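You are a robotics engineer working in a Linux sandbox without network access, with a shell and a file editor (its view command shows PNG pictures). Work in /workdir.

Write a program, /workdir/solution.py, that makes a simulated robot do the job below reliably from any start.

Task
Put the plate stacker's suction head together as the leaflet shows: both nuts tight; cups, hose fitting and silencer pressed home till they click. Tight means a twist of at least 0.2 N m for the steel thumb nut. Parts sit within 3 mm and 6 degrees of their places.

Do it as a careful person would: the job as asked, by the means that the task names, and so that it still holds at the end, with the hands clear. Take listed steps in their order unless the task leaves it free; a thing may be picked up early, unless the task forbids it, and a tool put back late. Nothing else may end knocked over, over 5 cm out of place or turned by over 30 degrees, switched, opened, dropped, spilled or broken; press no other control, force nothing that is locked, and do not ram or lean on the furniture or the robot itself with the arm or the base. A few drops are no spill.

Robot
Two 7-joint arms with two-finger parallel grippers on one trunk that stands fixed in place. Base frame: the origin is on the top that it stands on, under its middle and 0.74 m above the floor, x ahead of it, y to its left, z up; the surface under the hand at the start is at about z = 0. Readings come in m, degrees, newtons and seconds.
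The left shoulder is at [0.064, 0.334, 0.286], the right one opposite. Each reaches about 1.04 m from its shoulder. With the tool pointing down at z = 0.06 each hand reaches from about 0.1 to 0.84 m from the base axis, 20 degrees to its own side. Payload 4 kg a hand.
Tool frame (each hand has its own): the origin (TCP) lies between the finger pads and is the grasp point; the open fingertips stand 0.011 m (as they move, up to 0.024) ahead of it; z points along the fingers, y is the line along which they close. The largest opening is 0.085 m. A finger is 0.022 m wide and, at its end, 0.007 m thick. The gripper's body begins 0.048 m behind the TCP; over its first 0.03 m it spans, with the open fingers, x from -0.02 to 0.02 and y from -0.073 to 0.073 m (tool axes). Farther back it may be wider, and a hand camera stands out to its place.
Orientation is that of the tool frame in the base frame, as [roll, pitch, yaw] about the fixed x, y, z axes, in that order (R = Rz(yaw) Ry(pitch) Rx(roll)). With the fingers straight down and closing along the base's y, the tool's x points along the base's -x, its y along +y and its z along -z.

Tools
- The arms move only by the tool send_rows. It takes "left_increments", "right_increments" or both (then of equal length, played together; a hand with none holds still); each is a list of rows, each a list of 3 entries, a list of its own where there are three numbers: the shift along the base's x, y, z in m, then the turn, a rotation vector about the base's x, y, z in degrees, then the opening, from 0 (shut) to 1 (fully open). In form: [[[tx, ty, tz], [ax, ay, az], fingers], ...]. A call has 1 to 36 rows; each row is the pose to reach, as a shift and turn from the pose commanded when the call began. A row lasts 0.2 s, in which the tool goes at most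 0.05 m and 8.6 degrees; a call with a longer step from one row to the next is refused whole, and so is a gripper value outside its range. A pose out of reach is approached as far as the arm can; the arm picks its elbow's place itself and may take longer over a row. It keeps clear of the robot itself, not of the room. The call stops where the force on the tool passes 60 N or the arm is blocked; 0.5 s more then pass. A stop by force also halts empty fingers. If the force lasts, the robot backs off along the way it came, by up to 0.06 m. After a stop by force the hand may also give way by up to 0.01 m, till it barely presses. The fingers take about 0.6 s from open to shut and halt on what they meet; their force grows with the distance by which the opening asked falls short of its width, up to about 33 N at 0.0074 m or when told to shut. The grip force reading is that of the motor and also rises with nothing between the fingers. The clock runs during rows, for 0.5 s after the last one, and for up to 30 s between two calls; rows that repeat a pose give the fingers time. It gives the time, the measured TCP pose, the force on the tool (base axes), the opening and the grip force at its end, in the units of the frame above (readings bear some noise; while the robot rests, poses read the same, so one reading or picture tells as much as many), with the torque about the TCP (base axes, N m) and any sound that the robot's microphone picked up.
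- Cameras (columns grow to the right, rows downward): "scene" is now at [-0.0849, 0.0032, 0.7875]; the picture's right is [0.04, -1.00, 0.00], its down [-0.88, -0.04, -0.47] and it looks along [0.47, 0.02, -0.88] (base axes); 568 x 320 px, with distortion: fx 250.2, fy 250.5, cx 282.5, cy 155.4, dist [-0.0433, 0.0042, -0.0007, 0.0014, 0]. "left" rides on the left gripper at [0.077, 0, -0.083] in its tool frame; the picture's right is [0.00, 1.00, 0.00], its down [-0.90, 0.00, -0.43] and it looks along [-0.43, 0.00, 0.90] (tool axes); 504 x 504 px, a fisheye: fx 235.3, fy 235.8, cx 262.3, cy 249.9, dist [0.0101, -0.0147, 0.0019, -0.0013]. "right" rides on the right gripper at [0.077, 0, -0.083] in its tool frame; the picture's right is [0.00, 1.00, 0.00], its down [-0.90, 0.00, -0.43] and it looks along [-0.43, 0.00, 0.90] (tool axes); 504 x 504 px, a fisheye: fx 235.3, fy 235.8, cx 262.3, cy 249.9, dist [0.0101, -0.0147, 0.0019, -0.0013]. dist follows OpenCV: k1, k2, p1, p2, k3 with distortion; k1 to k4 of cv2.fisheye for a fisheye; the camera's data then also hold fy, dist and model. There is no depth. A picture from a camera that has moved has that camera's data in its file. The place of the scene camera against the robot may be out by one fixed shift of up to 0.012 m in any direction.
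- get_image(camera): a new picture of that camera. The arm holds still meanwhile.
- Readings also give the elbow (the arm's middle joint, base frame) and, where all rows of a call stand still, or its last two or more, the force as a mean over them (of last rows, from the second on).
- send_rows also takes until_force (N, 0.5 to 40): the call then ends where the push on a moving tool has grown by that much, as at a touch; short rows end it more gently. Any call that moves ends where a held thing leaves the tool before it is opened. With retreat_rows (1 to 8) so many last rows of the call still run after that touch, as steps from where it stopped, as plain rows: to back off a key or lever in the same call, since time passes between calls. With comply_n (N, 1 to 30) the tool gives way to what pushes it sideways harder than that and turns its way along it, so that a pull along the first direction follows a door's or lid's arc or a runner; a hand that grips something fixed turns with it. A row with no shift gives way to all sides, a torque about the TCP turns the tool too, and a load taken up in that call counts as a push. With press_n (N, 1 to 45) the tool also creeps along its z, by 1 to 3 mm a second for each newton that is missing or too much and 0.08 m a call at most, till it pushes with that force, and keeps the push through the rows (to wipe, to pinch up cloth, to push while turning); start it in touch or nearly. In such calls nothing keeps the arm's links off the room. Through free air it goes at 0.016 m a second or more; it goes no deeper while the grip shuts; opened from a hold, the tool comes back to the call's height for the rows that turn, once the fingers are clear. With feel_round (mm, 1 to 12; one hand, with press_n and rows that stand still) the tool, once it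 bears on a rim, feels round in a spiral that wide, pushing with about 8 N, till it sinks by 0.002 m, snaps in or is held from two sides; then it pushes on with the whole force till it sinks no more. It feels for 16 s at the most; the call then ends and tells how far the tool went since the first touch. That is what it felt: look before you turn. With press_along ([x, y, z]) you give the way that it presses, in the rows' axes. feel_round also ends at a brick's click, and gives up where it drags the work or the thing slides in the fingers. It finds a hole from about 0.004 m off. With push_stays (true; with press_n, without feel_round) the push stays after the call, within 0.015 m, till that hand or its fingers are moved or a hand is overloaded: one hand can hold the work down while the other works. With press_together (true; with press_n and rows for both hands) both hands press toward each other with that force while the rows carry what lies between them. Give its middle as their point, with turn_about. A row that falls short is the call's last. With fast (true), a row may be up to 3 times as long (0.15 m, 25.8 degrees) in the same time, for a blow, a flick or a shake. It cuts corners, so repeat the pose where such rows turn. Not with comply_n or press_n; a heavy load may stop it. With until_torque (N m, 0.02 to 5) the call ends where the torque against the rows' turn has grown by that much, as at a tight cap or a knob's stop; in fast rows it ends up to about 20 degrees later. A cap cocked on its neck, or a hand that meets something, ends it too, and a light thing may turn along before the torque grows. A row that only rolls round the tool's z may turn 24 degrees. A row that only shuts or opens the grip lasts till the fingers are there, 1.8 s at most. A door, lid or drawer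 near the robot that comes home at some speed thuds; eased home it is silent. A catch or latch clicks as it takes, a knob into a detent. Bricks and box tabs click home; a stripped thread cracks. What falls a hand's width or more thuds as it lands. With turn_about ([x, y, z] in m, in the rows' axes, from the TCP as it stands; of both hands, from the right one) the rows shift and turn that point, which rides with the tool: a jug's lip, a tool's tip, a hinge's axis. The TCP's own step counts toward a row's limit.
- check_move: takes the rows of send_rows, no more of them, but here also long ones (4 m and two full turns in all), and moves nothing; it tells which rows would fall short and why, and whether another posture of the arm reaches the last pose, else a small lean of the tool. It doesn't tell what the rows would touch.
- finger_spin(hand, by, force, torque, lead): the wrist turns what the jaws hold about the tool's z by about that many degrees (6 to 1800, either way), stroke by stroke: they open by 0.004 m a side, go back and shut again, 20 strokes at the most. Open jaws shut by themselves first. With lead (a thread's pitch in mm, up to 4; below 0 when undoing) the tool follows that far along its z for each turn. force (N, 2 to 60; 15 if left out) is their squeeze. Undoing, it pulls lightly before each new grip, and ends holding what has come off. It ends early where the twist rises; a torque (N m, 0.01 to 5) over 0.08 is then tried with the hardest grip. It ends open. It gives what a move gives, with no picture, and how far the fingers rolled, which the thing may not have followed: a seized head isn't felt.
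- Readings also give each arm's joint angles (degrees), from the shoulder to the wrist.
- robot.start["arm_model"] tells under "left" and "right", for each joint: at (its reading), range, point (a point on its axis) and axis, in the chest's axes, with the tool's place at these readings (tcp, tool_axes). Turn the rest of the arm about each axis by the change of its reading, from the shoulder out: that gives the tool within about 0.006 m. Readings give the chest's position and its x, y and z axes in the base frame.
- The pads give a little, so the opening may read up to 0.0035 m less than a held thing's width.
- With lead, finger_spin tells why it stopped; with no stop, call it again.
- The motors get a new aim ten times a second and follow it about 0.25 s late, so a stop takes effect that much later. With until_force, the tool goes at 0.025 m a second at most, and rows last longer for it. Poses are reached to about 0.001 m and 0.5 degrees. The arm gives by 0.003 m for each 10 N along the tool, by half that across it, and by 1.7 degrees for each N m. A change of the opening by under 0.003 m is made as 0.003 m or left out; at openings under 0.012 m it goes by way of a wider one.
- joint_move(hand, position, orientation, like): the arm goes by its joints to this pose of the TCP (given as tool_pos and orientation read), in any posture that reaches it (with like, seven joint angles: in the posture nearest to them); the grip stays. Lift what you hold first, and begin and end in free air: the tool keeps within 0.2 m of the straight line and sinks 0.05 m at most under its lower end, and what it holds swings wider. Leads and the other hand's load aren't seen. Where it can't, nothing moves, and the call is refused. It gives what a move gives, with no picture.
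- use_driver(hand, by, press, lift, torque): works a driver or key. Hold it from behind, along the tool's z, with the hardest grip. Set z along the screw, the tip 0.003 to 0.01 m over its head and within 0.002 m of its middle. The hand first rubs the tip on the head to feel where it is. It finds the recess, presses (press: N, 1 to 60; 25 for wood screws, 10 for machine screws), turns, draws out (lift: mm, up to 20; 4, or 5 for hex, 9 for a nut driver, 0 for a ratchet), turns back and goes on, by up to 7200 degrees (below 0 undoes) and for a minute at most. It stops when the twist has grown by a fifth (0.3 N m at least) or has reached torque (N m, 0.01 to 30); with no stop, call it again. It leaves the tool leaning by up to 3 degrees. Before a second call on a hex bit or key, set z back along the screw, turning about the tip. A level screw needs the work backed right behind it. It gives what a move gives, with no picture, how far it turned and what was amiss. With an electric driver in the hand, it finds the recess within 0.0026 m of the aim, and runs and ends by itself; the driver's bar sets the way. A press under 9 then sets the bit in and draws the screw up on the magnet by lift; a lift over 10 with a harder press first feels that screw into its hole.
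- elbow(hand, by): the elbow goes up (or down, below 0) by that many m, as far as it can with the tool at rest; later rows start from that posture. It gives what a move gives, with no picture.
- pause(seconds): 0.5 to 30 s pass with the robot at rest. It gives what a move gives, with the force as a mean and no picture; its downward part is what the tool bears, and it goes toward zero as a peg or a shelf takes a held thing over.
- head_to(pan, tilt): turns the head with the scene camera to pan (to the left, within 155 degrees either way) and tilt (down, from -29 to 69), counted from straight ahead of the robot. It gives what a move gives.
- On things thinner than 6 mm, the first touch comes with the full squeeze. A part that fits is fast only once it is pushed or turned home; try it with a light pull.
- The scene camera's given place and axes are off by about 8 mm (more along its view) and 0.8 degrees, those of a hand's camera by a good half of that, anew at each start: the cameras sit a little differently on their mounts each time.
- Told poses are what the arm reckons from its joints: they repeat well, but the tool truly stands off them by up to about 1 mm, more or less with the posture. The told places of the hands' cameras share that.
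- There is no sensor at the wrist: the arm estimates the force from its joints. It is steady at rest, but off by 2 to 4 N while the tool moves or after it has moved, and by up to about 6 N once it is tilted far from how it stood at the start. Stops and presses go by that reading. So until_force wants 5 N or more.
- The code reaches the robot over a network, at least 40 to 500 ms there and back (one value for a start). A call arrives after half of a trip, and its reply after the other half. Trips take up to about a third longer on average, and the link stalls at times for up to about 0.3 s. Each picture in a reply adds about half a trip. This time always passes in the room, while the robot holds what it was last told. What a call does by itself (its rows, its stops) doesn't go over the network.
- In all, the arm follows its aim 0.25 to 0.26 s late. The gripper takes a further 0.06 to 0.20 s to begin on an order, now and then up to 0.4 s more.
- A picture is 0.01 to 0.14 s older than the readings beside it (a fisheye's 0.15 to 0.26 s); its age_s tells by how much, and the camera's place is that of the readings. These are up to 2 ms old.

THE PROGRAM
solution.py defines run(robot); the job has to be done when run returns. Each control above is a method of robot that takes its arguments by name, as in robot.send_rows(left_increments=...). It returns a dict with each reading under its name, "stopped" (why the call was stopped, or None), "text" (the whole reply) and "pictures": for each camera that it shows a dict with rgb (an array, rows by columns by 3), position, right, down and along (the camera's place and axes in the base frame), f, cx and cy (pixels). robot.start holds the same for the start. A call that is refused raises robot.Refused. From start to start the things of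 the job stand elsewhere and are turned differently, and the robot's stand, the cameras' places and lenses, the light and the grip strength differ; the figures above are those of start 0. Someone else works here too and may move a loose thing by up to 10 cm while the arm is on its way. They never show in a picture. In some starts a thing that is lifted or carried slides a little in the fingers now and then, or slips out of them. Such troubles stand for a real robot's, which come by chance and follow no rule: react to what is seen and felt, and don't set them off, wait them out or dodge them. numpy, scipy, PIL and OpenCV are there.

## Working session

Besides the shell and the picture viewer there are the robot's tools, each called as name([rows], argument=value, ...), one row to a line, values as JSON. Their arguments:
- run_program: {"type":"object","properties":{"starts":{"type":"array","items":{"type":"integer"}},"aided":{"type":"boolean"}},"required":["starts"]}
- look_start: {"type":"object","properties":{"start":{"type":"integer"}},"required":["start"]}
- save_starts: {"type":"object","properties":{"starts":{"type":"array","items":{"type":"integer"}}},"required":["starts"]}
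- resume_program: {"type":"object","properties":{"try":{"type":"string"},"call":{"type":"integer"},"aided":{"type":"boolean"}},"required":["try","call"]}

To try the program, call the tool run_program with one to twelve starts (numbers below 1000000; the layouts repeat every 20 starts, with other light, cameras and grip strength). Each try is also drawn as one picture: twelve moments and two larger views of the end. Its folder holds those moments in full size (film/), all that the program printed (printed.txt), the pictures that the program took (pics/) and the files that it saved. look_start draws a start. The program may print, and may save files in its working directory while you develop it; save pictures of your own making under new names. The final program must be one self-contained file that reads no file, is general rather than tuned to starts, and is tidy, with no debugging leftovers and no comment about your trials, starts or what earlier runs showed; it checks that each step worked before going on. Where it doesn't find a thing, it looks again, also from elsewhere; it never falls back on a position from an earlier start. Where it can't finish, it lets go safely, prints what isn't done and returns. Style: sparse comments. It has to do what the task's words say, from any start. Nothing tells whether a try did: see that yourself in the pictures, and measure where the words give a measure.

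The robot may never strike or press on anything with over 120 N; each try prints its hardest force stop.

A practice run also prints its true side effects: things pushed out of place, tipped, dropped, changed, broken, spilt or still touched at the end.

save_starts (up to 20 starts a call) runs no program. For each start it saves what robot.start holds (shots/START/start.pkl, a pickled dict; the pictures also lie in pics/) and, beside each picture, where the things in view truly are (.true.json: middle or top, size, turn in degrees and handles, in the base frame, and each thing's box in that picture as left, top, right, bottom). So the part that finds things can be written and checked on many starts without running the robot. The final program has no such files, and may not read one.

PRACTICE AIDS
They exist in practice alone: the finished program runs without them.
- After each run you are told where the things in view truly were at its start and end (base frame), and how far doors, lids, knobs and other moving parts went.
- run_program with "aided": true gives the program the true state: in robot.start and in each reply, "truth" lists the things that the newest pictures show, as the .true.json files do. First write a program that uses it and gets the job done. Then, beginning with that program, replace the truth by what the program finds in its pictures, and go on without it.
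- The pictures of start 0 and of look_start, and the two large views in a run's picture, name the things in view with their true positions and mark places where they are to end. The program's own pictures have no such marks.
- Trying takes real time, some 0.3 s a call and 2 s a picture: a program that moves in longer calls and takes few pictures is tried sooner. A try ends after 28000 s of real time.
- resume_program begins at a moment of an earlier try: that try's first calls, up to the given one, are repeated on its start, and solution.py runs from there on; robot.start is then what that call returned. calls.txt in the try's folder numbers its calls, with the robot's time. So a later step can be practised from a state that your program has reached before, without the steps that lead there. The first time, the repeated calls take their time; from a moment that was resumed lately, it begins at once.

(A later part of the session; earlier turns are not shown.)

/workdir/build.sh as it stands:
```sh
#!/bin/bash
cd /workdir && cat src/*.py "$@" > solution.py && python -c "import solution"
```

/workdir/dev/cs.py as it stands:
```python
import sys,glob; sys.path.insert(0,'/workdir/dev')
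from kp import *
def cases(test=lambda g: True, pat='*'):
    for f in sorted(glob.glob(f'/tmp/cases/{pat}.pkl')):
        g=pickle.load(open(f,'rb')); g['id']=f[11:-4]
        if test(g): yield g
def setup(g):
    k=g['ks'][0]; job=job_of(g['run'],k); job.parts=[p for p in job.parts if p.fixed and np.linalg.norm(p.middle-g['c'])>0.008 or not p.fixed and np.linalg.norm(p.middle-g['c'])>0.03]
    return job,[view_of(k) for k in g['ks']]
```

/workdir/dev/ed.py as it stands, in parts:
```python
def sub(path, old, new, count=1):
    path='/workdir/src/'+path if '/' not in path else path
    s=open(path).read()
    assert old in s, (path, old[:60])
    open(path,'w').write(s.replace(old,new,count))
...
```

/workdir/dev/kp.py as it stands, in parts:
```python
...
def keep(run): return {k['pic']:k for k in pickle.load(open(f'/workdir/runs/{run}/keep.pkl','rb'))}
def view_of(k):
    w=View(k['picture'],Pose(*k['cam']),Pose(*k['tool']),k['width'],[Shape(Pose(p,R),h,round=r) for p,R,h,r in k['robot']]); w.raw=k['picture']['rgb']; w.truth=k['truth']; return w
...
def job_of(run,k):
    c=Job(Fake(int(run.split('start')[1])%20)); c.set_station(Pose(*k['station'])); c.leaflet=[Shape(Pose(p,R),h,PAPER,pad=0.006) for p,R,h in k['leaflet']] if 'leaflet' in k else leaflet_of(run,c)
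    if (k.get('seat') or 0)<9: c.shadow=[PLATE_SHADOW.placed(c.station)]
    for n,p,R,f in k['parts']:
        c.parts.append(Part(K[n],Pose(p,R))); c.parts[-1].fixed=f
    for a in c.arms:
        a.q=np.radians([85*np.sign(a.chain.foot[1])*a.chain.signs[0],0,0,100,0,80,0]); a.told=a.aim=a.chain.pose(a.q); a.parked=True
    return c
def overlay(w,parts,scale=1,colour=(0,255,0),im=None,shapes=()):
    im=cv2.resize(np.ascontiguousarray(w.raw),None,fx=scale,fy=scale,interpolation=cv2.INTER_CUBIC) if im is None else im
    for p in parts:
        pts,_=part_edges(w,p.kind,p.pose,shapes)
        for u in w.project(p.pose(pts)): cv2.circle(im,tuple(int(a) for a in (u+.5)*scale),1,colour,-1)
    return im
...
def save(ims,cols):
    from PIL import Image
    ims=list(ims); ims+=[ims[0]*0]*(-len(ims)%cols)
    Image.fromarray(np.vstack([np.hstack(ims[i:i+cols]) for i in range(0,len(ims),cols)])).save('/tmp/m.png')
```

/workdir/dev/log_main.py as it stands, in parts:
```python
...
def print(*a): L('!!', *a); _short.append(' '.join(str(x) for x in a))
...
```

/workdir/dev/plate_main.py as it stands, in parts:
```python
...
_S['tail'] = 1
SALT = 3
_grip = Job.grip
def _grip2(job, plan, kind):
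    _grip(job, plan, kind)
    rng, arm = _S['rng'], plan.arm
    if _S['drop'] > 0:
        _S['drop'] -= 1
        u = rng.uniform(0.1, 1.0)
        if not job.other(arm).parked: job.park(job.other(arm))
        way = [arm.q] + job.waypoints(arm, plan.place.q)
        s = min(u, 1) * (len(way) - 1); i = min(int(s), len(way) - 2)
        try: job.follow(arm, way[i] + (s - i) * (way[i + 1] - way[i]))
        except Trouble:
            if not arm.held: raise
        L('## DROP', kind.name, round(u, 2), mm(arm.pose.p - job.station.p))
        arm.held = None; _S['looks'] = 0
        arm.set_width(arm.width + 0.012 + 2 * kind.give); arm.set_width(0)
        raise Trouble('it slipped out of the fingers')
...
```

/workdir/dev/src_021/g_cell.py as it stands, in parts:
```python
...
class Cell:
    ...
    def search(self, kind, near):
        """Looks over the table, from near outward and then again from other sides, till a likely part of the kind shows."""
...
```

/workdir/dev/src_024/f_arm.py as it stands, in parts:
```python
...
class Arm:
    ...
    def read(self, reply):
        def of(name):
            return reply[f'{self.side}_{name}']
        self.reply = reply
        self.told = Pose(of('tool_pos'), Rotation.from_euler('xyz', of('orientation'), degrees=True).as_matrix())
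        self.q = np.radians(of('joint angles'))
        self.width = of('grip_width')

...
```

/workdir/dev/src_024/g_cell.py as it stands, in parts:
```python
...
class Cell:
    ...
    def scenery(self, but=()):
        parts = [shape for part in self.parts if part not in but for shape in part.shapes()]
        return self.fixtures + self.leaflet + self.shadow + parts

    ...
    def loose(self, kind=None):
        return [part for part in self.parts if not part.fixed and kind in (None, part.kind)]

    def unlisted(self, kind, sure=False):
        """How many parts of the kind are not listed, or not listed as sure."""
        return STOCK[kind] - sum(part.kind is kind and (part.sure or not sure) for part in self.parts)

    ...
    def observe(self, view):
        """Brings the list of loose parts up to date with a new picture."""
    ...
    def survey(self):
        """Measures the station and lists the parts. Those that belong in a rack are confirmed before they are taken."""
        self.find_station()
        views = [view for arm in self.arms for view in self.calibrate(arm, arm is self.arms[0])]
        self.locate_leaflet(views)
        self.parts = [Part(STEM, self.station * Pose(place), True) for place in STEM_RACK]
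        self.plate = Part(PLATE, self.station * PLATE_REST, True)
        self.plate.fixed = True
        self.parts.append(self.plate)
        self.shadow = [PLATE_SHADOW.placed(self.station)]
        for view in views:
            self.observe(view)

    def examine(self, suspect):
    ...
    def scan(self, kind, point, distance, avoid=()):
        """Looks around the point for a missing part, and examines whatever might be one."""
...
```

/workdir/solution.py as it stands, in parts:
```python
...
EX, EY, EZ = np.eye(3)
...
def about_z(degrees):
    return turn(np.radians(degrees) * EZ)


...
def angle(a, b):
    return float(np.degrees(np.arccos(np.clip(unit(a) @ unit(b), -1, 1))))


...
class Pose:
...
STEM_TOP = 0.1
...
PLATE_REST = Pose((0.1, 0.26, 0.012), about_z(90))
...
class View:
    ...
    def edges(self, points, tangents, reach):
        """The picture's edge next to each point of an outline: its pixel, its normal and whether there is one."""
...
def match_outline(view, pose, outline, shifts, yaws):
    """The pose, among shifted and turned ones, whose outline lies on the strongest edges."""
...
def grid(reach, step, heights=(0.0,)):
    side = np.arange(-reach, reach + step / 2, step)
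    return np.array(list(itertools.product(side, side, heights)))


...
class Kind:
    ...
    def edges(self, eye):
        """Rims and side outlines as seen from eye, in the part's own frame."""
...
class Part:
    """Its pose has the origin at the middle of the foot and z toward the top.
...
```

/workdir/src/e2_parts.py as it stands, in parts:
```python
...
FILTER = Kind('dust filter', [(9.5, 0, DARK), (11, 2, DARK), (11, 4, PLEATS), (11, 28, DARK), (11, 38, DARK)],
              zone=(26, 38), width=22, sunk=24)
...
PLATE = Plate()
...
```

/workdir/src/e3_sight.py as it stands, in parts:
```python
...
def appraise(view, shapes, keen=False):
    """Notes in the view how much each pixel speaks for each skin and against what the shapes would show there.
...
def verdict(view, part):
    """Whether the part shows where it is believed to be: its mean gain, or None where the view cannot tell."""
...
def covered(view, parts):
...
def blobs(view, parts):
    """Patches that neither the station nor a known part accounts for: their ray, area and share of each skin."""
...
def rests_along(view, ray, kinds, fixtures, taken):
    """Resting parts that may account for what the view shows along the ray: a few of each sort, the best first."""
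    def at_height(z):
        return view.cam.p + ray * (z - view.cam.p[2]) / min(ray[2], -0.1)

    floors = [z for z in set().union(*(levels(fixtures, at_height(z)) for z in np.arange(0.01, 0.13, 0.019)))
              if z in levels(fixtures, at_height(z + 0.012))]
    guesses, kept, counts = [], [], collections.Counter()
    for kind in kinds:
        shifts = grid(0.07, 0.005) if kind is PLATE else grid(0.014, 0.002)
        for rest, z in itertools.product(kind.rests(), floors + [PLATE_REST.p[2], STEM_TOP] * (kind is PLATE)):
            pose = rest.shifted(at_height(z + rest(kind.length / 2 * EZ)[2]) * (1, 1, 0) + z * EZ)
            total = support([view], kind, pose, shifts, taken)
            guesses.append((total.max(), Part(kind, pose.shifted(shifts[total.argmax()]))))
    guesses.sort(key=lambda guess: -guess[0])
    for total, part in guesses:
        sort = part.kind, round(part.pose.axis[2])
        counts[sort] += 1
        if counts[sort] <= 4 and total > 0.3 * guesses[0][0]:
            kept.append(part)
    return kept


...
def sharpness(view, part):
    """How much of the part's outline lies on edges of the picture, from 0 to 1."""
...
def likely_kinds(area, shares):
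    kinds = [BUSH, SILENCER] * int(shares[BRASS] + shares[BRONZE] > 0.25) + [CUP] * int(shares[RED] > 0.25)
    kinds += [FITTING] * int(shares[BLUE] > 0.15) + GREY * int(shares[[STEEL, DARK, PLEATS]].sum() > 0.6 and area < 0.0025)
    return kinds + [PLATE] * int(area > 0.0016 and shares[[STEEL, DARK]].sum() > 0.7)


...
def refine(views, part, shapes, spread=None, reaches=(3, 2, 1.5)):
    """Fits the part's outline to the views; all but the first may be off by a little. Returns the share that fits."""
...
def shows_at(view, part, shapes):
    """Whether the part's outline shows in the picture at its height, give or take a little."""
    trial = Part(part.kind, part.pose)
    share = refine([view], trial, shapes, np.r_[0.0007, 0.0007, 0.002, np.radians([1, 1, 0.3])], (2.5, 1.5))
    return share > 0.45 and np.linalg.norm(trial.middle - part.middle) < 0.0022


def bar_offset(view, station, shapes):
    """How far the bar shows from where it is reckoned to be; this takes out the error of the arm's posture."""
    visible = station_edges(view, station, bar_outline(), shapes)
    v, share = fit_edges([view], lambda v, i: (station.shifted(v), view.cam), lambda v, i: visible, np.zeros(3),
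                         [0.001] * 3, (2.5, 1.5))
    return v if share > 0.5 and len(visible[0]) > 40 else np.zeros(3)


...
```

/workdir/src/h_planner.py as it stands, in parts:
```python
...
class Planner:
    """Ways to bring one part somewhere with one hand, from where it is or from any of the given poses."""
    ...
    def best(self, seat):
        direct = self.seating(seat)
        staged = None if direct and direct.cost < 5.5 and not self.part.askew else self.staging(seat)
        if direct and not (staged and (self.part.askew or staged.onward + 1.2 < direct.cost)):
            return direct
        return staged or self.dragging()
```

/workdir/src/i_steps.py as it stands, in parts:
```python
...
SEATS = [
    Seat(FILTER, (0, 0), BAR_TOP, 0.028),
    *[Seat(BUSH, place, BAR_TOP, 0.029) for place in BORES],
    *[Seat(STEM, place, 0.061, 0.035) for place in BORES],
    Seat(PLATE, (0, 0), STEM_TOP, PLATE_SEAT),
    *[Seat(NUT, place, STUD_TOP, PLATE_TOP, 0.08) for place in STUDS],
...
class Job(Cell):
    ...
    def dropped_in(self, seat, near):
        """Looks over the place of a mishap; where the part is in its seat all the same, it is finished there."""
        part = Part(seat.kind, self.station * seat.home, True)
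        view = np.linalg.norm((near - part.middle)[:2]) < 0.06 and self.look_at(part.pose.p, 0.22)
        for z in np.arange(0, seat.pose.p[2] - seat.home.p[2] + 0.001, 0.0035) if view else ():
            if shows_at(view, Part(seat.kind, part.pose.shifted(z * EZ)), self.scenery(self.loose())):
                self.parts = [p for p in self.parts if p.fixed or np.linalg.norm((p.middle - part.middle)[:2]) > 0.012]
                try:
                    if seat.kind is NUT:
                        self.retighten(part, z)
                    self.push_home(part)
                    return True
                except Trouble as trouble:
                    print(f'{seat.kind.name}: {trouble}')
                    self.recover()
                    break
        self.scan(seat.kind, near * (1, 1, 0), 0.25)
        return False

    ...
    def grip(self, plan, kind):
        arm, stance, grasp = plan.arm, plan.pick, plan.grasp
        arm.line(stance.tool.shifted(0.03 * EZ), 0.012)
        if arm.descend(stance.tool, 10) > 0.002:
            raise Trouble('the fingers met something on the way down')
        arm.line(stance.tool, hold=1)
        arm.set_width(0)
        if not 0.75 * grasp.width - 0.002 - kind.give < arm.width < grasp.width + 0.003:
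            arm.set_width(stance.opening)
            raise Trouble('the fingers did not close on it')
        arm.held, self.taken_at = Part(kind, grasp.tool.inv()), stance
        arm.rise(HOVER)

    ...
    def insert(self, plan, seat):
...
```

```bash
cd /workdir && cat > dev/t_pl.py <<'E'
import sys; sys.path.insert(0,'/workdir/dev')
from cs import *
run=sys.argv[1]; ks=keep(run); ims=[]
for n in map(int,sys.argv[2:]):
    k=ks[n]; job=job_of(run,k); job.shadow=[]; job.parts=[p for p in job.parts if p.kind is not PLATE]; v=view_of(k)
    t=next((t for t in k['truth'] if 'plate' in t['name'] and 'keeper' in t['name']),None)
    job.observe(v); found=job.loose(PLATE)
    print(n,'observe',[(np.round((p.middle-t['centre'])*1e3),round(verdict(v,p) or 0,1)) for p in found],[(round(a*1e6),np.round(s,1).tolist()) for r,a,s in blobs(v,[p for p in job.loose() if p.kind is not PLATE]) if a>0.0006])
    def gm():
        g=np.float32(v.gain); best=g[1:].argmax(0)+1; pal=np.array([(0,0,0),(200,200,200),(90,90,160),(255,255,0),(255,160,0),(160,80,0),(0,0,255),(255,0,0)],np.uint8)
        return np.uint8(pal[best]*np.clip(g[1:].max(0)/2,0,1)[...,None])
    ims+=[overlay(v,found),gm()]
    job.parts=[p for p in job.parts if p.kind is not PLATE]
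    fixtures, others = job.scenery(job.loose()), job.loose()
    for ray, area, shares in list(blobs(appraise(v, fixtures, keen=True), others)):
        if PLATE in likely_kinds(area, shares):
            for s in rests_along(v, ray, [PLATE], fixtures, {v: covered(v, others)})[:1]: print('    keen',round(area*1e6),np.round((s.middle-t['centre'])*1e3),verdict(v,s),round(sharpness(v,s),2))
    ims.append(gm())
save(ims,3)
E
python dev/t_pl.py 024_start307 47 49 51
```

```text
47 observe [] []
49 observe [] [(1133, [0.0, 0.1, 0.9, 0.0, 0.0, 0.0, 0.0, 0.0])]
51 observe [(array([ 81., -79., -88.]), 2.4)] [(4240, [0.0, 0.0, 1.0, 0.0, 0.0, 0.0, 0.0, 0.0])]
    keen 4240 [ 82. -73. -88.] 2.247513771057129 0.36
```

View /tmp/m.png

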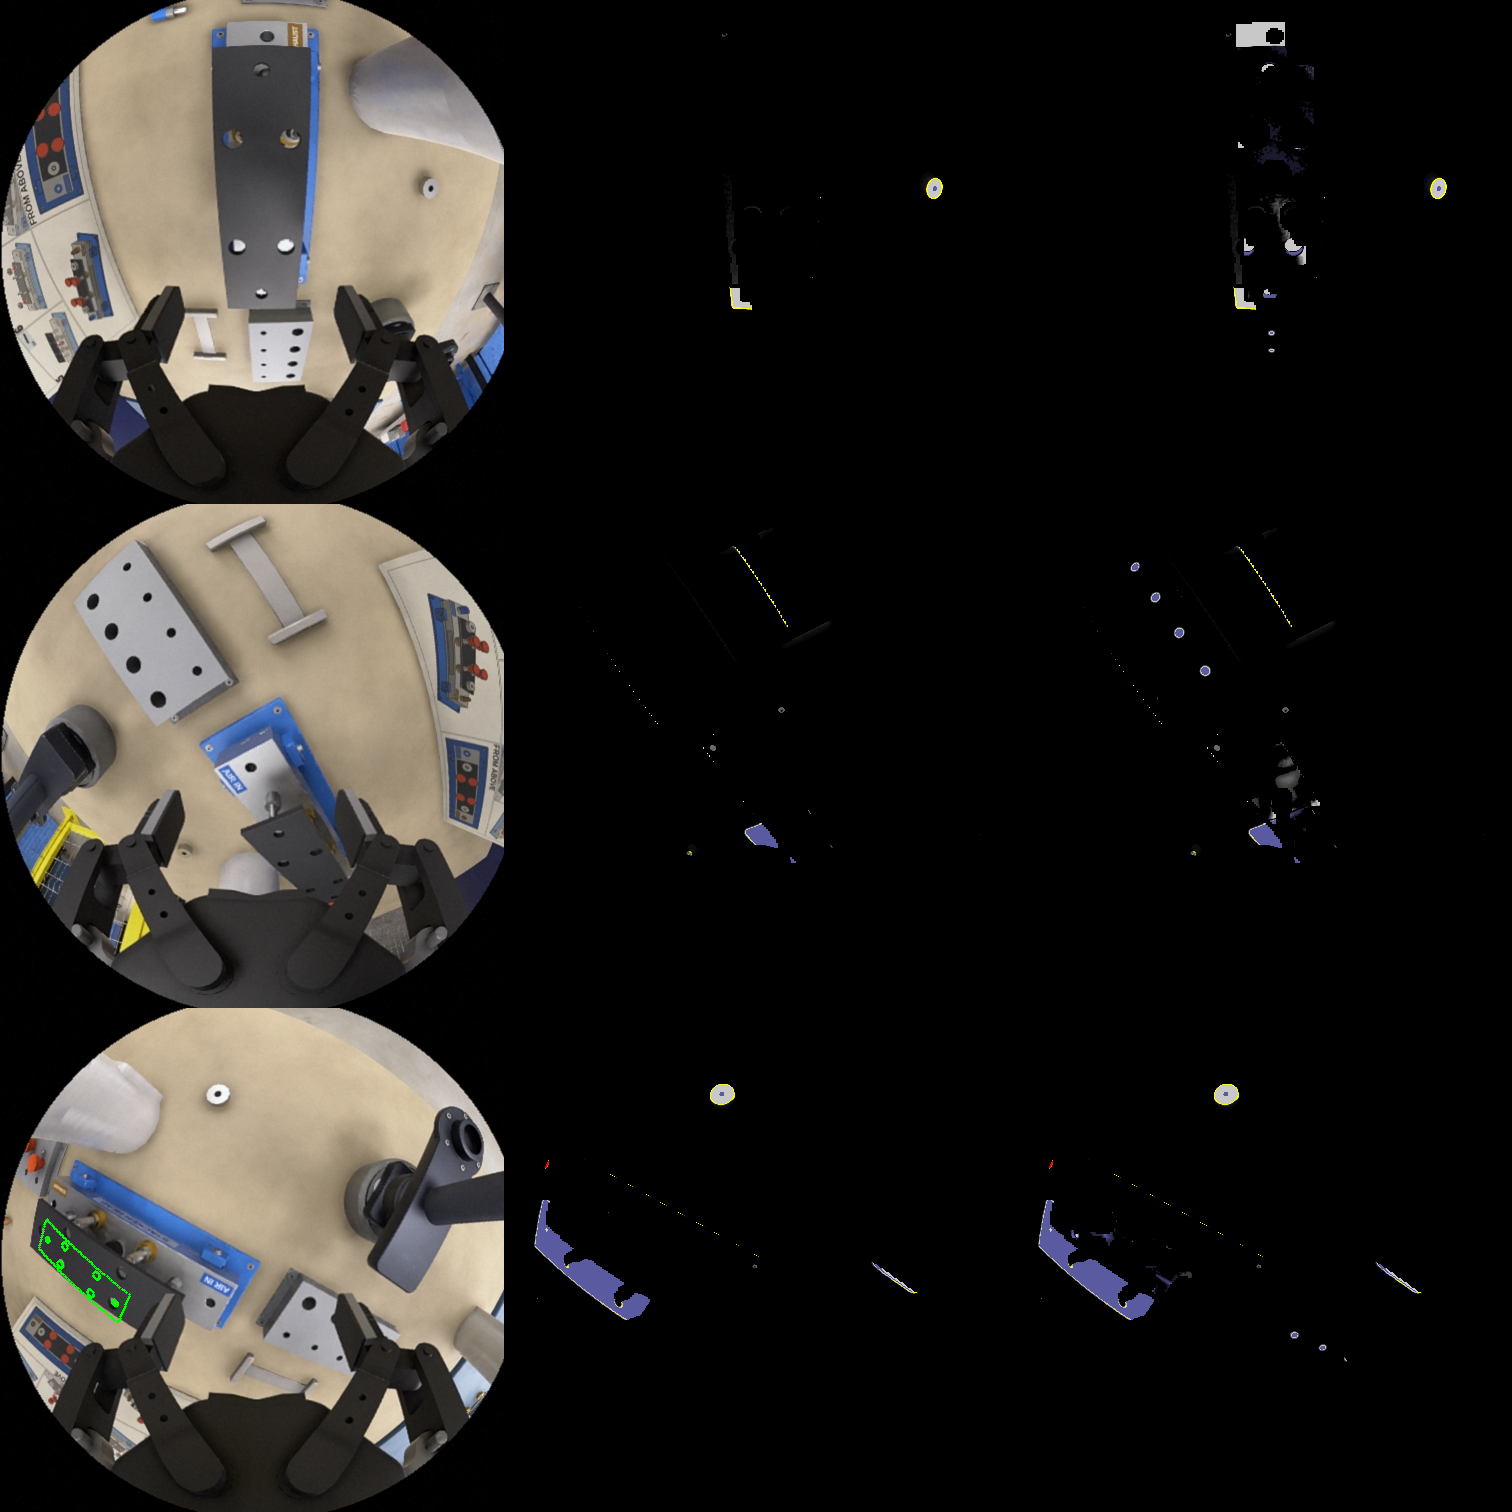

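```bash
cd /workdir && python - <<'E'
import re,glob
for f in sorted(glob.glob('/workdir/runs/0[12][0-9]_start*/log.txt')):
    L=open(f).read().split('\n')
    for i,l in enumerate(L):
        if 'slipped out' in l and not any('## DROP' in x for x in L[max(0,i-4):i]):
            prev=[x for x in L[max(0,i-6):i] if re.match(r'  c\d+ t',x)][-2:]
            print(f.split('/')[-2],l[3:16],[re.sub(r' F\[.*?\]','',p).split(' ',4)[4][:62].replace('send_rows','') for p in prev])
E
```

```text
019_start12 dust filter:  ['r   p[-95.1, -52.6, 50.9] w21.1 ', 'r   p[-95.0, -53.1, 100.8] w21.1 ']
019_start12 plunger stem: ['l   p[4.1, 343.4, 66.2] w10.1 ', 'l   p[3.3, 343.7, 116.4] w10.1 ']
019_start17 guide bush: i ['r   p[-63.8, 85.5, 48.8] w36.4 ', 'r   p[-63.8, 85.5, 48.8] w20.4 ']
019_start17 hose fitting: ['l   p[117.7, 9.3, 27.4] w31.2 ', 'l   p[117.7, 9.3, 27.3] w15.6 ']
019_start5 thumb nut: it ['l   p[-2.5, 77.7, 107.4] w39.5 ', 'l   p[-2.5, 77.9, 107.4] w24.9 ']
019_start7 guide bush: i ['l   p[-136.3, 44.6, 48.8] w20.3 ', 'l   p[-136.5, 44.8, 98.8] w20.3 ']
020_start12 thumb nut: it ['l   p[93.0, -96.4, 28.1] w39.4 ', 'l   p[92.9, -96.4, 28.0] w25.7 ']
020_start12 thumb nut: it ["r   p[156.6, -162.8, 27.9] w39.8 {'stops so far': '1,", "r   p[156.6, -162.8, 27.8] w24.2 {'stops so far': '1,"]
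020_start12 thumb nut: it ["r   p[114.2, -141.1, 28.3] w39.4 {'stops so far': '2,", "r   p[114.1, -141.2, 28.1] w24.2 {'stops so far': '2,"]
020_start12 thumb nut: it ["r   p[-150.1, 50.3, 27.8] w25.7 {'stops so far': '2, ", "r   p[-150.2, 50.5, 78.0] w25.7 {'stops so far': '2, "]
020_start7 guide bush: i ['l   p[-137.0, 44.7, 48.8] w20.3 ', 'l   p[-136.3, 44.5, 98.1] w20.3 ']
020_start7 thumb nut: it ['l   p[123.8, 127.2, 28.0] w25.6 ', 'l   p[123.9, 127.3, 78.7] w25.6 ']
020_start7 thumb nut: it ['l   p[126.2, 24.0, 28.1] w39.5 ', 'l   p[126.1, 24.0, 28.0] w26.0 ']
020_start7 thumb nut: it ['l   p[136.9, 24.2, 28.5] w25.3 ', 'l   p[137.2, 24.1, 78.1] w25.3 ']
021_start10 keeper plate: ['l   p[100.2, 260.0, 33.0] w70.6 ', 'l   p[100.2, 260.1, 33.0] w56.2 ']
021_start7 thumb nut: it ['r   p[-131.2, -349.9, 25.0] w26.0 ', 'r   p[-131.3, -349.9, 75.3] w26.0 ']
022_start104 guide bush: i ['r   p[-115.7, 65.6, 48.3] w21.1 ', 'r   p[-115.3, 65.8, 98.8] w21.1 ']
022_start115 thumb nut: it ['l   p[-157.1, -150.9, 28.2] w24.1 ', 'l   p[-157.4, -150.2, 78.5] w24.1 ']
022_start119 thumb nut: it ['l   p[-16.9, 50.3, 104.4] w25.2 ', 'l   p[-16.7, 50.7, 153.7] w24.9 ']
022_start119 thumb nut: it ['r   p[-1.4, -231.9, 48.9] w25.5 ', 'r   p[-1.0, -232.1, 99.2] w25.5 ']
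022_start119 suction cup:  ['r   p[-37.7, -223.4, 51.2] w26.1 ', 'r   p[-37.8, -223.4, 101.6] w27.5 ']
022_start119 silencer: it  ['r   p[-165.8, -194.7, 23.5] w16.8 ', 'r   p[-166.4, -195.3, 73.2] w16.8 ']
023_start200 guide bush: i ['r   p[-149.9, 123.2, 48.8] w21.9 ', 'r   p[-150.3, 122.9, 99.2] w21.9 ']
023_start200 suction cup:  ['l   p[-37.4, -294.4, 51.9] w26.0 ', 'l   p[-37.9, -293.4, 100.9] w27.5 ']
023_start206 dust filter:  ['r   p[117.7, -257.2, 51.6] w21.1 ', 'r   p[117.8, -257.4, 102.2] w21.1 ']
023_start208 thumb nut: it ['r   p[238.4, -357.5, 28.9] w39.6 ', 'r   p[238.4, -357.5, 28.8] w25.2 ']
023_start208 thumb nut: it ['r   p[125.2, -75.9, 79.2] w25.5 ', "r joint_mov  p[125.2, -75.7, 130.1] w14.4 {'heard': 'thud'}"]
023_start213 keeper plate: ['l   p[100.1, 259.4, 33.1] w56.2 ', 'l   p[100.4, 260.1, 83.3] w56.2 ']
023_start214 suction cup:  ['l   p[-42.3, -217.1, 56.7] w26.4 ', 'l   p[-41.9, -217.1, 106.5] w27.6 ']
023_start214 hose fitting: ['r   p[-219.1, -83.6, 22.7] w15.6 ', 'r   p[-219.0, -84.1, 72.7] w15.6 ']
023_start218 hose fitting: ['l   p[141.6, -176.0, 25.6] w15.7 ', 'l   p[141.4, -176.3, 75.4] w15.7 ']
023_start219 keeper plate: ['l   p[99.9, 260.0, 33.6] w56.0 ', 'l   p[101.0, 259.3, 83.3] w56.0 ']
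024_start300 keeper plate: ['r   p[100.8, 260.1, 33.2] w70.0 ', 'r   p[100.8, 260.2, 33.4] w56.0 ']
024_start301 guide bush: i ['l   p[-141.9, -19.3, 30.1] w36.5 ', 'l   p[-141.9, -19.3, 30.0] w20.5 ']
024_start302 guide bush: i ['r   p[-214.9, 163.9, 48.2] w35.5 ', 'r   p[-214.9, 163.9, 48.1] w22.1 ']
```

```bash
cd /workdir && python - <<'E'
import re,glob,numpy as np
for f in sorted(glob.glob('/workdir/runs/0[12][0-9]_start*/log.txt')):
    L=open(f).read().split('\n')
    for i,l in enumerate(L):
        if 'slipped out' in l and not any('## DROP' in x for x in L[max(0,i-4):i]):
            P=lambda x:(np.array(eval(re.search(r' p(\[.*?\])',x)[1])),int(re.search(r' t(\d+)',x)[1]))
            prev=[x for x in L[max(0,i-6):i] if re.match(r'  c\d+ t',x)][-1]; nx=next((x for x in L[i:i+6] if re.match(r'  c\d+ t',x)),None)
            seat=[x for x in L[:i] if x.startswith('==')][-1]; s=np.array(eval(re.search(r'(\[.*?\])',seat)[1]))
            if nx: a,t=P(prev); b,u=P(nx); print(f.split('/')[-2],l[3:13],'from',a.round(),'at',b.round(),'dt',u-t,'gone',round(np.linalg.norm((a-b)[:2])),'to seat',round(np.linalg.norm((b-s)[:2])))
E
```

```text
019_start12 dust filte from [-95. -53. 101.] at [-95. -53. 191.] dt 4 gone 0 to seat 109
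019_start12 plunger st from [  3. 344. 116.] at [ 52. 255. 177.] dt 3 gone 101 to seat 299
019_start17 guide bush from [-64.  86.  49.] at [-64.  86. 131.] dt 4 gone 0 to seat 146
019_start17 hose fitti from [118.   9.  27.] at [117.  10. 118.] dt 3 gone 1 to seat 160
019_start5 thumb nut: from [ -2.  78. 107.] at [ -3.  78. 175.] dt 3 gone 1 to seat 3
019_start7 guide bush from [-136.   45.   99.] at [-53.  35. 162.] dt 5 gone 84 to seat 36
020_start12 thumb nut: from [ 93. -96.  28.] at [ 93. -96. 117.] dt 3 gone 0 to seat 197
020_start12 thumb nut: from [ 157. -163.   28.] at [ 155. -163.   86.] dt 3 gone 1 to seat 287
020_start12 thumb nut: from [ 114. -141.   28.] at [ 114. -141.  119.] dt 3 gone 0 to seat 247
020_start12 thumb nut: from [-150.   50.   78.] at [-150.   51.  159.] dt 3 gone 1 to seat 152
020_start7 guide bush from [-136.   44.   98.] at [-51.  35. 163.] dt 5 gone 86 to seat 34
020_start7 thumb nut: from [124. 127.  79.] at [ 54. -23. 208.] dt 7 gone 166 to seat 77
020_start7 thumb nut: from [126.  24.  28.] at [126.  24. 106.] dt 3 gone 0 to seat 163
020_start7 thumb nut: from [137.  24.  78.] at [ 48. -52. 180.] dt 5 gone 117 to seat 55
021_start10 keeper pla from [100. 260.  33.] at [100. 260. 116.] dt 2 gone 0 to seat 279
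021_start7 thumb nut: from [-131. -350.   75.] at [  67. -258.  166.] dt 5 gone 219 to seat 192
022_start104 guide bush from [-115.   66.   99.] at [-116.   65.  189.] dt 3 gone 1 to seat 136
022_start115 thumb nut: from [-157. -150.   78.] at [117.  47. 132.] dt 11 gone 338 to seat 121
022_start119 thumb nut: from [-17.  51. 154.] at [169. 204. 135.] dt 8 gone 240 to seat 210
022_start119 thumb nut: from [  -1. -232.   99.] at [  12. -132.  169.] dt 4 gone 101 to seat 55
022_start119 suction cu from [ -38. -223.  102.] at [-137.  232.  125.] dt 10 gone 466 to seat 249
022_start119 silencer:  from [-166. -195.   73.] at [-112. -198.  123.] dt 6 gone 55 to seat 137
023_start200 guide bush from [-150.  123.   99.] at [-59.  74. 160.] dt 3 gone 104 to seat 57
023_start200 suction cu from [ -38. -293.  101.] at [-108.  -80.  133.] dt 6 gone 224 to seat 147
023_start206 dust filte from [ 118. -257.  102.] at [ 64. -73. 162.] dt 5 gone 192 to seat 97
023_start208 thumb nut: from [ 238. -358.   29.] at [ 239. -357.  119.] dt 3 gone 1 to seat 368
023_start208 thumb nut: from [125. -76. 130.] at [126. -76. 171.] dt 2 gone 0 to seat 126
023_start213 keeper pla from [100. 260.  83.] at [102. 260. 166.] dt 3 gone 1 to seat 279
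023_start214 suction cu from [ -42. -217.  106.] at [   9. -122.  186.] dt 4 gone 108 to seat 158
023_start214 hose fitti from [-219.  -84.   73.] at [  -7. -400.  183.] dt 11 gone 380 to seat 519
023_start218 hose fitti from [ 141. -176.   75.] at [ 142. -176.  116.] dt 2 gone 0 to seat 328
023_start219 keeper pla from [101. 259.  83.] at [ 99. 210. 178.] dt 5 gone 50 to seat 232
024_start300 keeper pla from [101. 260.  33.] at [100. 260. 124.] dt 3 gone 1 to seat 279
024_start301 guide bush from [-142.  -19.   30.] at [-142.  -20.  121.] dt 3 gone 0 to seat 160
024_start302 guide bush from [-215.  164.   48.] at [-215.  164.  131.] dt 3 gone 0 to seat 282
```

```bash
cd /workdir && python - <<'E'
import sys; sys.path.insert(0,'dev')
from ed import *
sub('e3_sight.py',"floors + [PLATE_REST.p[2], STEM_TOP] * (kind is PLATE)","floors + [PLATE_REST.p[2]] * (kind is PLATE)")
sub('e3_sight.py',"def bar_offset(",'''def perched(view, station, shapes):
    """The plate, if it lies on the stems. Over the fixture only its outline tells, not its colour."""
    pose = station * Pose(STEM_TOP * EZ, about_z(90))
    shifts = grid(0.036, 0.002, (0, -0.005, -0.01, -0.015))
    part = Part(PLATE, match_outline(view, pose, PLATE.edges(EZ), shifts, range(-14, 15, 2)), True)
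    part.askew = True
    return [part] if refine([view], part, shapes, reaches=(5, 3, 2, 1.5)) > 0.6 else []


def bar_offset(''')
sub('g_cell.py',"""        self.observe(view)
        fixtures, others =""","""        if kind is PLATE and self.unlisted(kind, sure=True) > 0 and np.linalg.norm(point - self.station.p) < 0.12:
            self.parts += perched(view, self.station, self.scenery())
        self.observe(view)
        fixtures, others =""")
E
./build.sh; cat > dev/t_pl2.py <<'E'
import sys,time; sys.path.insert(0,'/workdir/dev')
from cs import *
import solution as S
_r=S.refine
def rf(vs,p,*a,**k):
    r=_r(vs,p,*a,**k); H.append((r,p)); return r
S.refine=rf
ims=[]
for spec in sys.argv[1:]:
  run,ns=spec.split(':'); ks=keep(run)
  for n in map(int,ns.split(',')):
    k=ks[n]; job=job_of(run,k); job.shadow=[]; job.parts=[p for p in job.parts if p.kind is not PLATE]; v=view_of(k); H=[]
    t=next((t for t in k['truth'] if 'keeper' in t['name']),None); t0=time.time()
    found=perched(v,job.station,job.scenery()); r,p=H[0]
    print(run,n,bool(found),round(r,2),np.round((p.middle-job.station.p)*1e3,1),round(angle(p.pose.axis,EZ)),t and np.round((t['centre']-job.station.p)*1e3,1),round(time.time()-t0,1))
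    ims.append(overlay(v,[p]))
save(ims,4)
E
python dev/t_pl2.py 024_start307:46,47,48,49,50,41 024_start313:46,47,50,51 
```

```text
024_start307 46 True 0.87 [  5.5   2.9 102.6] 0 [  3.5   2.4 103. ] 4.4
024_start307 47 True 0.85 [  5.1   2.6 102.8] 0 [  3.5   2.4 103. ] 4.3
024_start307 48 True 0.84 [  5.2   2.4 103.1] 0 [  3.5   2.4 103. ] 4.2
024_start307 49 True 0.83 [  4.6   4.3 104.2] 1 [  3.5   2.4 103. ] 4.2
024_start307 50 True 0.96 [  6.    2.8 103.2] 1 [  3.5   2.4 103. ] 4.6
024_start307 41 False 0.3 [19.7 21.7 88.3] 1 [117.5  91.4   3. ] 3.0
024_start313 46 True 0.69 [ 2.3  0.4 89.3] 4 [138.1  34.6   3. ] 4.2
024_start313 47 False 0.46 [29.9 29.8 86.8] 1 [138.1  34.6   3. ] 4.2
024_start313 50 False 0.56 [ 8.7  4.4 84. ] 5 [138.1  34.6   3. ] 4.1
024_start313 51 False 0.59 [ 11.5 -32.3  88.9] 2 [138.1  34.6   3. ] 4.1
```

View /tmp/m.png

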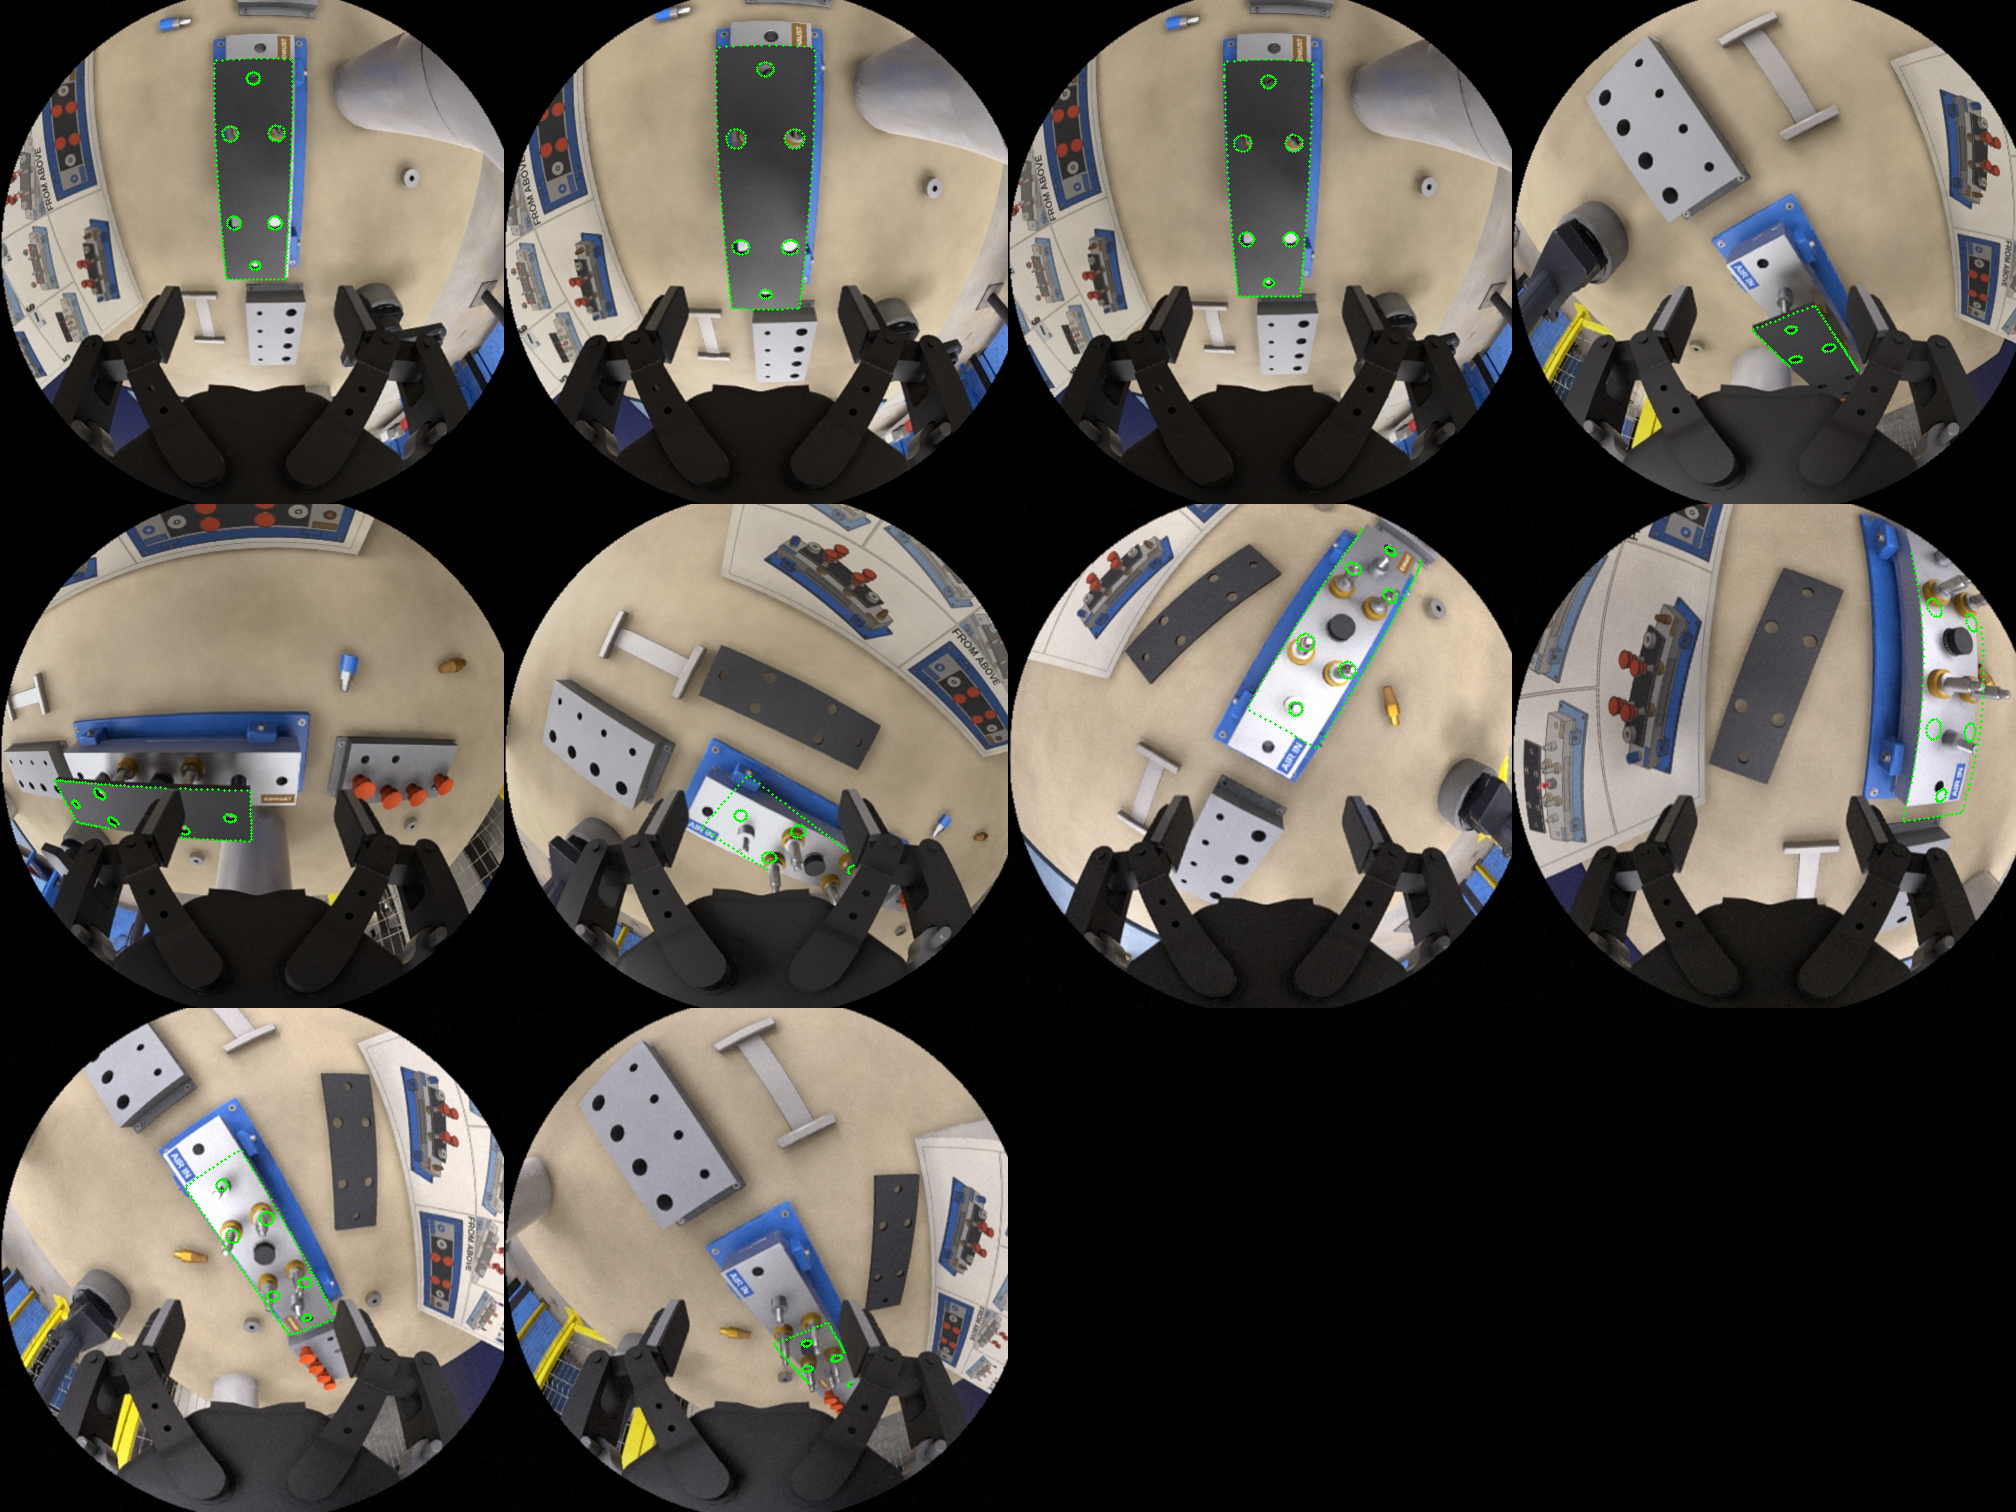

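```bash
cd /workdir && python - <<'E'
import sys; sys.path.insert(0,'dev')
from ed import *
sub('g_cell.py',"""        if kind is PLATE and self.unlisted(kind, sure=True) > 0 and np.linalg.norm(point - self.station.p) < 0.12:
            self.parts += perched(view, self.station, self.scenery())
""","")
sub('e3_sight.py',"reaches=(5, 3, 2, 1.5)) > 0.6 else []","reaches=(5, 3, 2, 1.5)) > 0.7 else []")
sub('i_steps.py',"""        self.scan(seat.kind, near * (1, 1, 0), 0.25)
        return False""","""        if view and seat.kind is PLATE and not shows_at(view, Part(FILTER, self.station * SEATS[0].home), self.fixtures):
            self.parts += list(filter(self.is_new, perched(view, self.station, self.scenery())))
        self.scan(seat.kind, near * (1, 1, 0), 0.25)
        return False""")
sub('i_steps.py',"if not 0.75 * grasp.width - 0.002 - kind.give < arm.width < grasp.width + 0.003:","if not -0.003 < grasp.width - arm.width < min(grasp.width / 4, 0.007) + 0.002 + kind.give:")
E
./build.sh; cat > /tmp/t.py <<'E'
import sys,time; sys.path.insert(0,'/workdir/dev')
from cs import *
for spec in sys.argv[1:]:
  run,ns=spec.split(':'); ks=keep(run)
  for n in map(int,ns.split(',')):
    k=ks[n]; job=job_of(run,k); v=view_of(k)
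    print(run,n,shows_at(v, Part(FILTER, job.station * SEATS[0].home), job.fixtures))
    if n==46 and '307' in run:
        job.parts+=perched(v,job.station,job.scenery()); job.observe(view_of(ks[47])); print([(p.middle-job.station.p) for p in job.loose(PLATE)])
        pl=Planner(job,job.loose(PLATE)[0]).best(SEATS[9]); print(pl.aim,pl.cost,pl.grasp.tool.p)
E
python /tmp/t.py 024_start307:46,47,48,41 024_start313:46,47,50,51; grep -c "" dev/plate_main.py
```

```text
024_start307 46 False
[array([0.00548465, 0.00286789, 0.10259574])]
stage 1.0877568688672181 [0.         0.         0.02099962]
024_start307 47 False
024_start307 48 False
024_start307 41 True
024_start313 46 True
024_start313 47 True
024_start313 50 True
024_start313 51 True
46
```

```bash
cd /workdir && sed -i 's/^SALT = 3/SALT = 4/; s/rng.uniform(0.1, 1.0)/rng.uniform(0.45, 1.03)/' dev/plate_main.py && cp -r src dev/src_025 && ./build.sh dev/log_main.py dev/plate_main.py && python -c "import solution"
```

```text
(no output)
```

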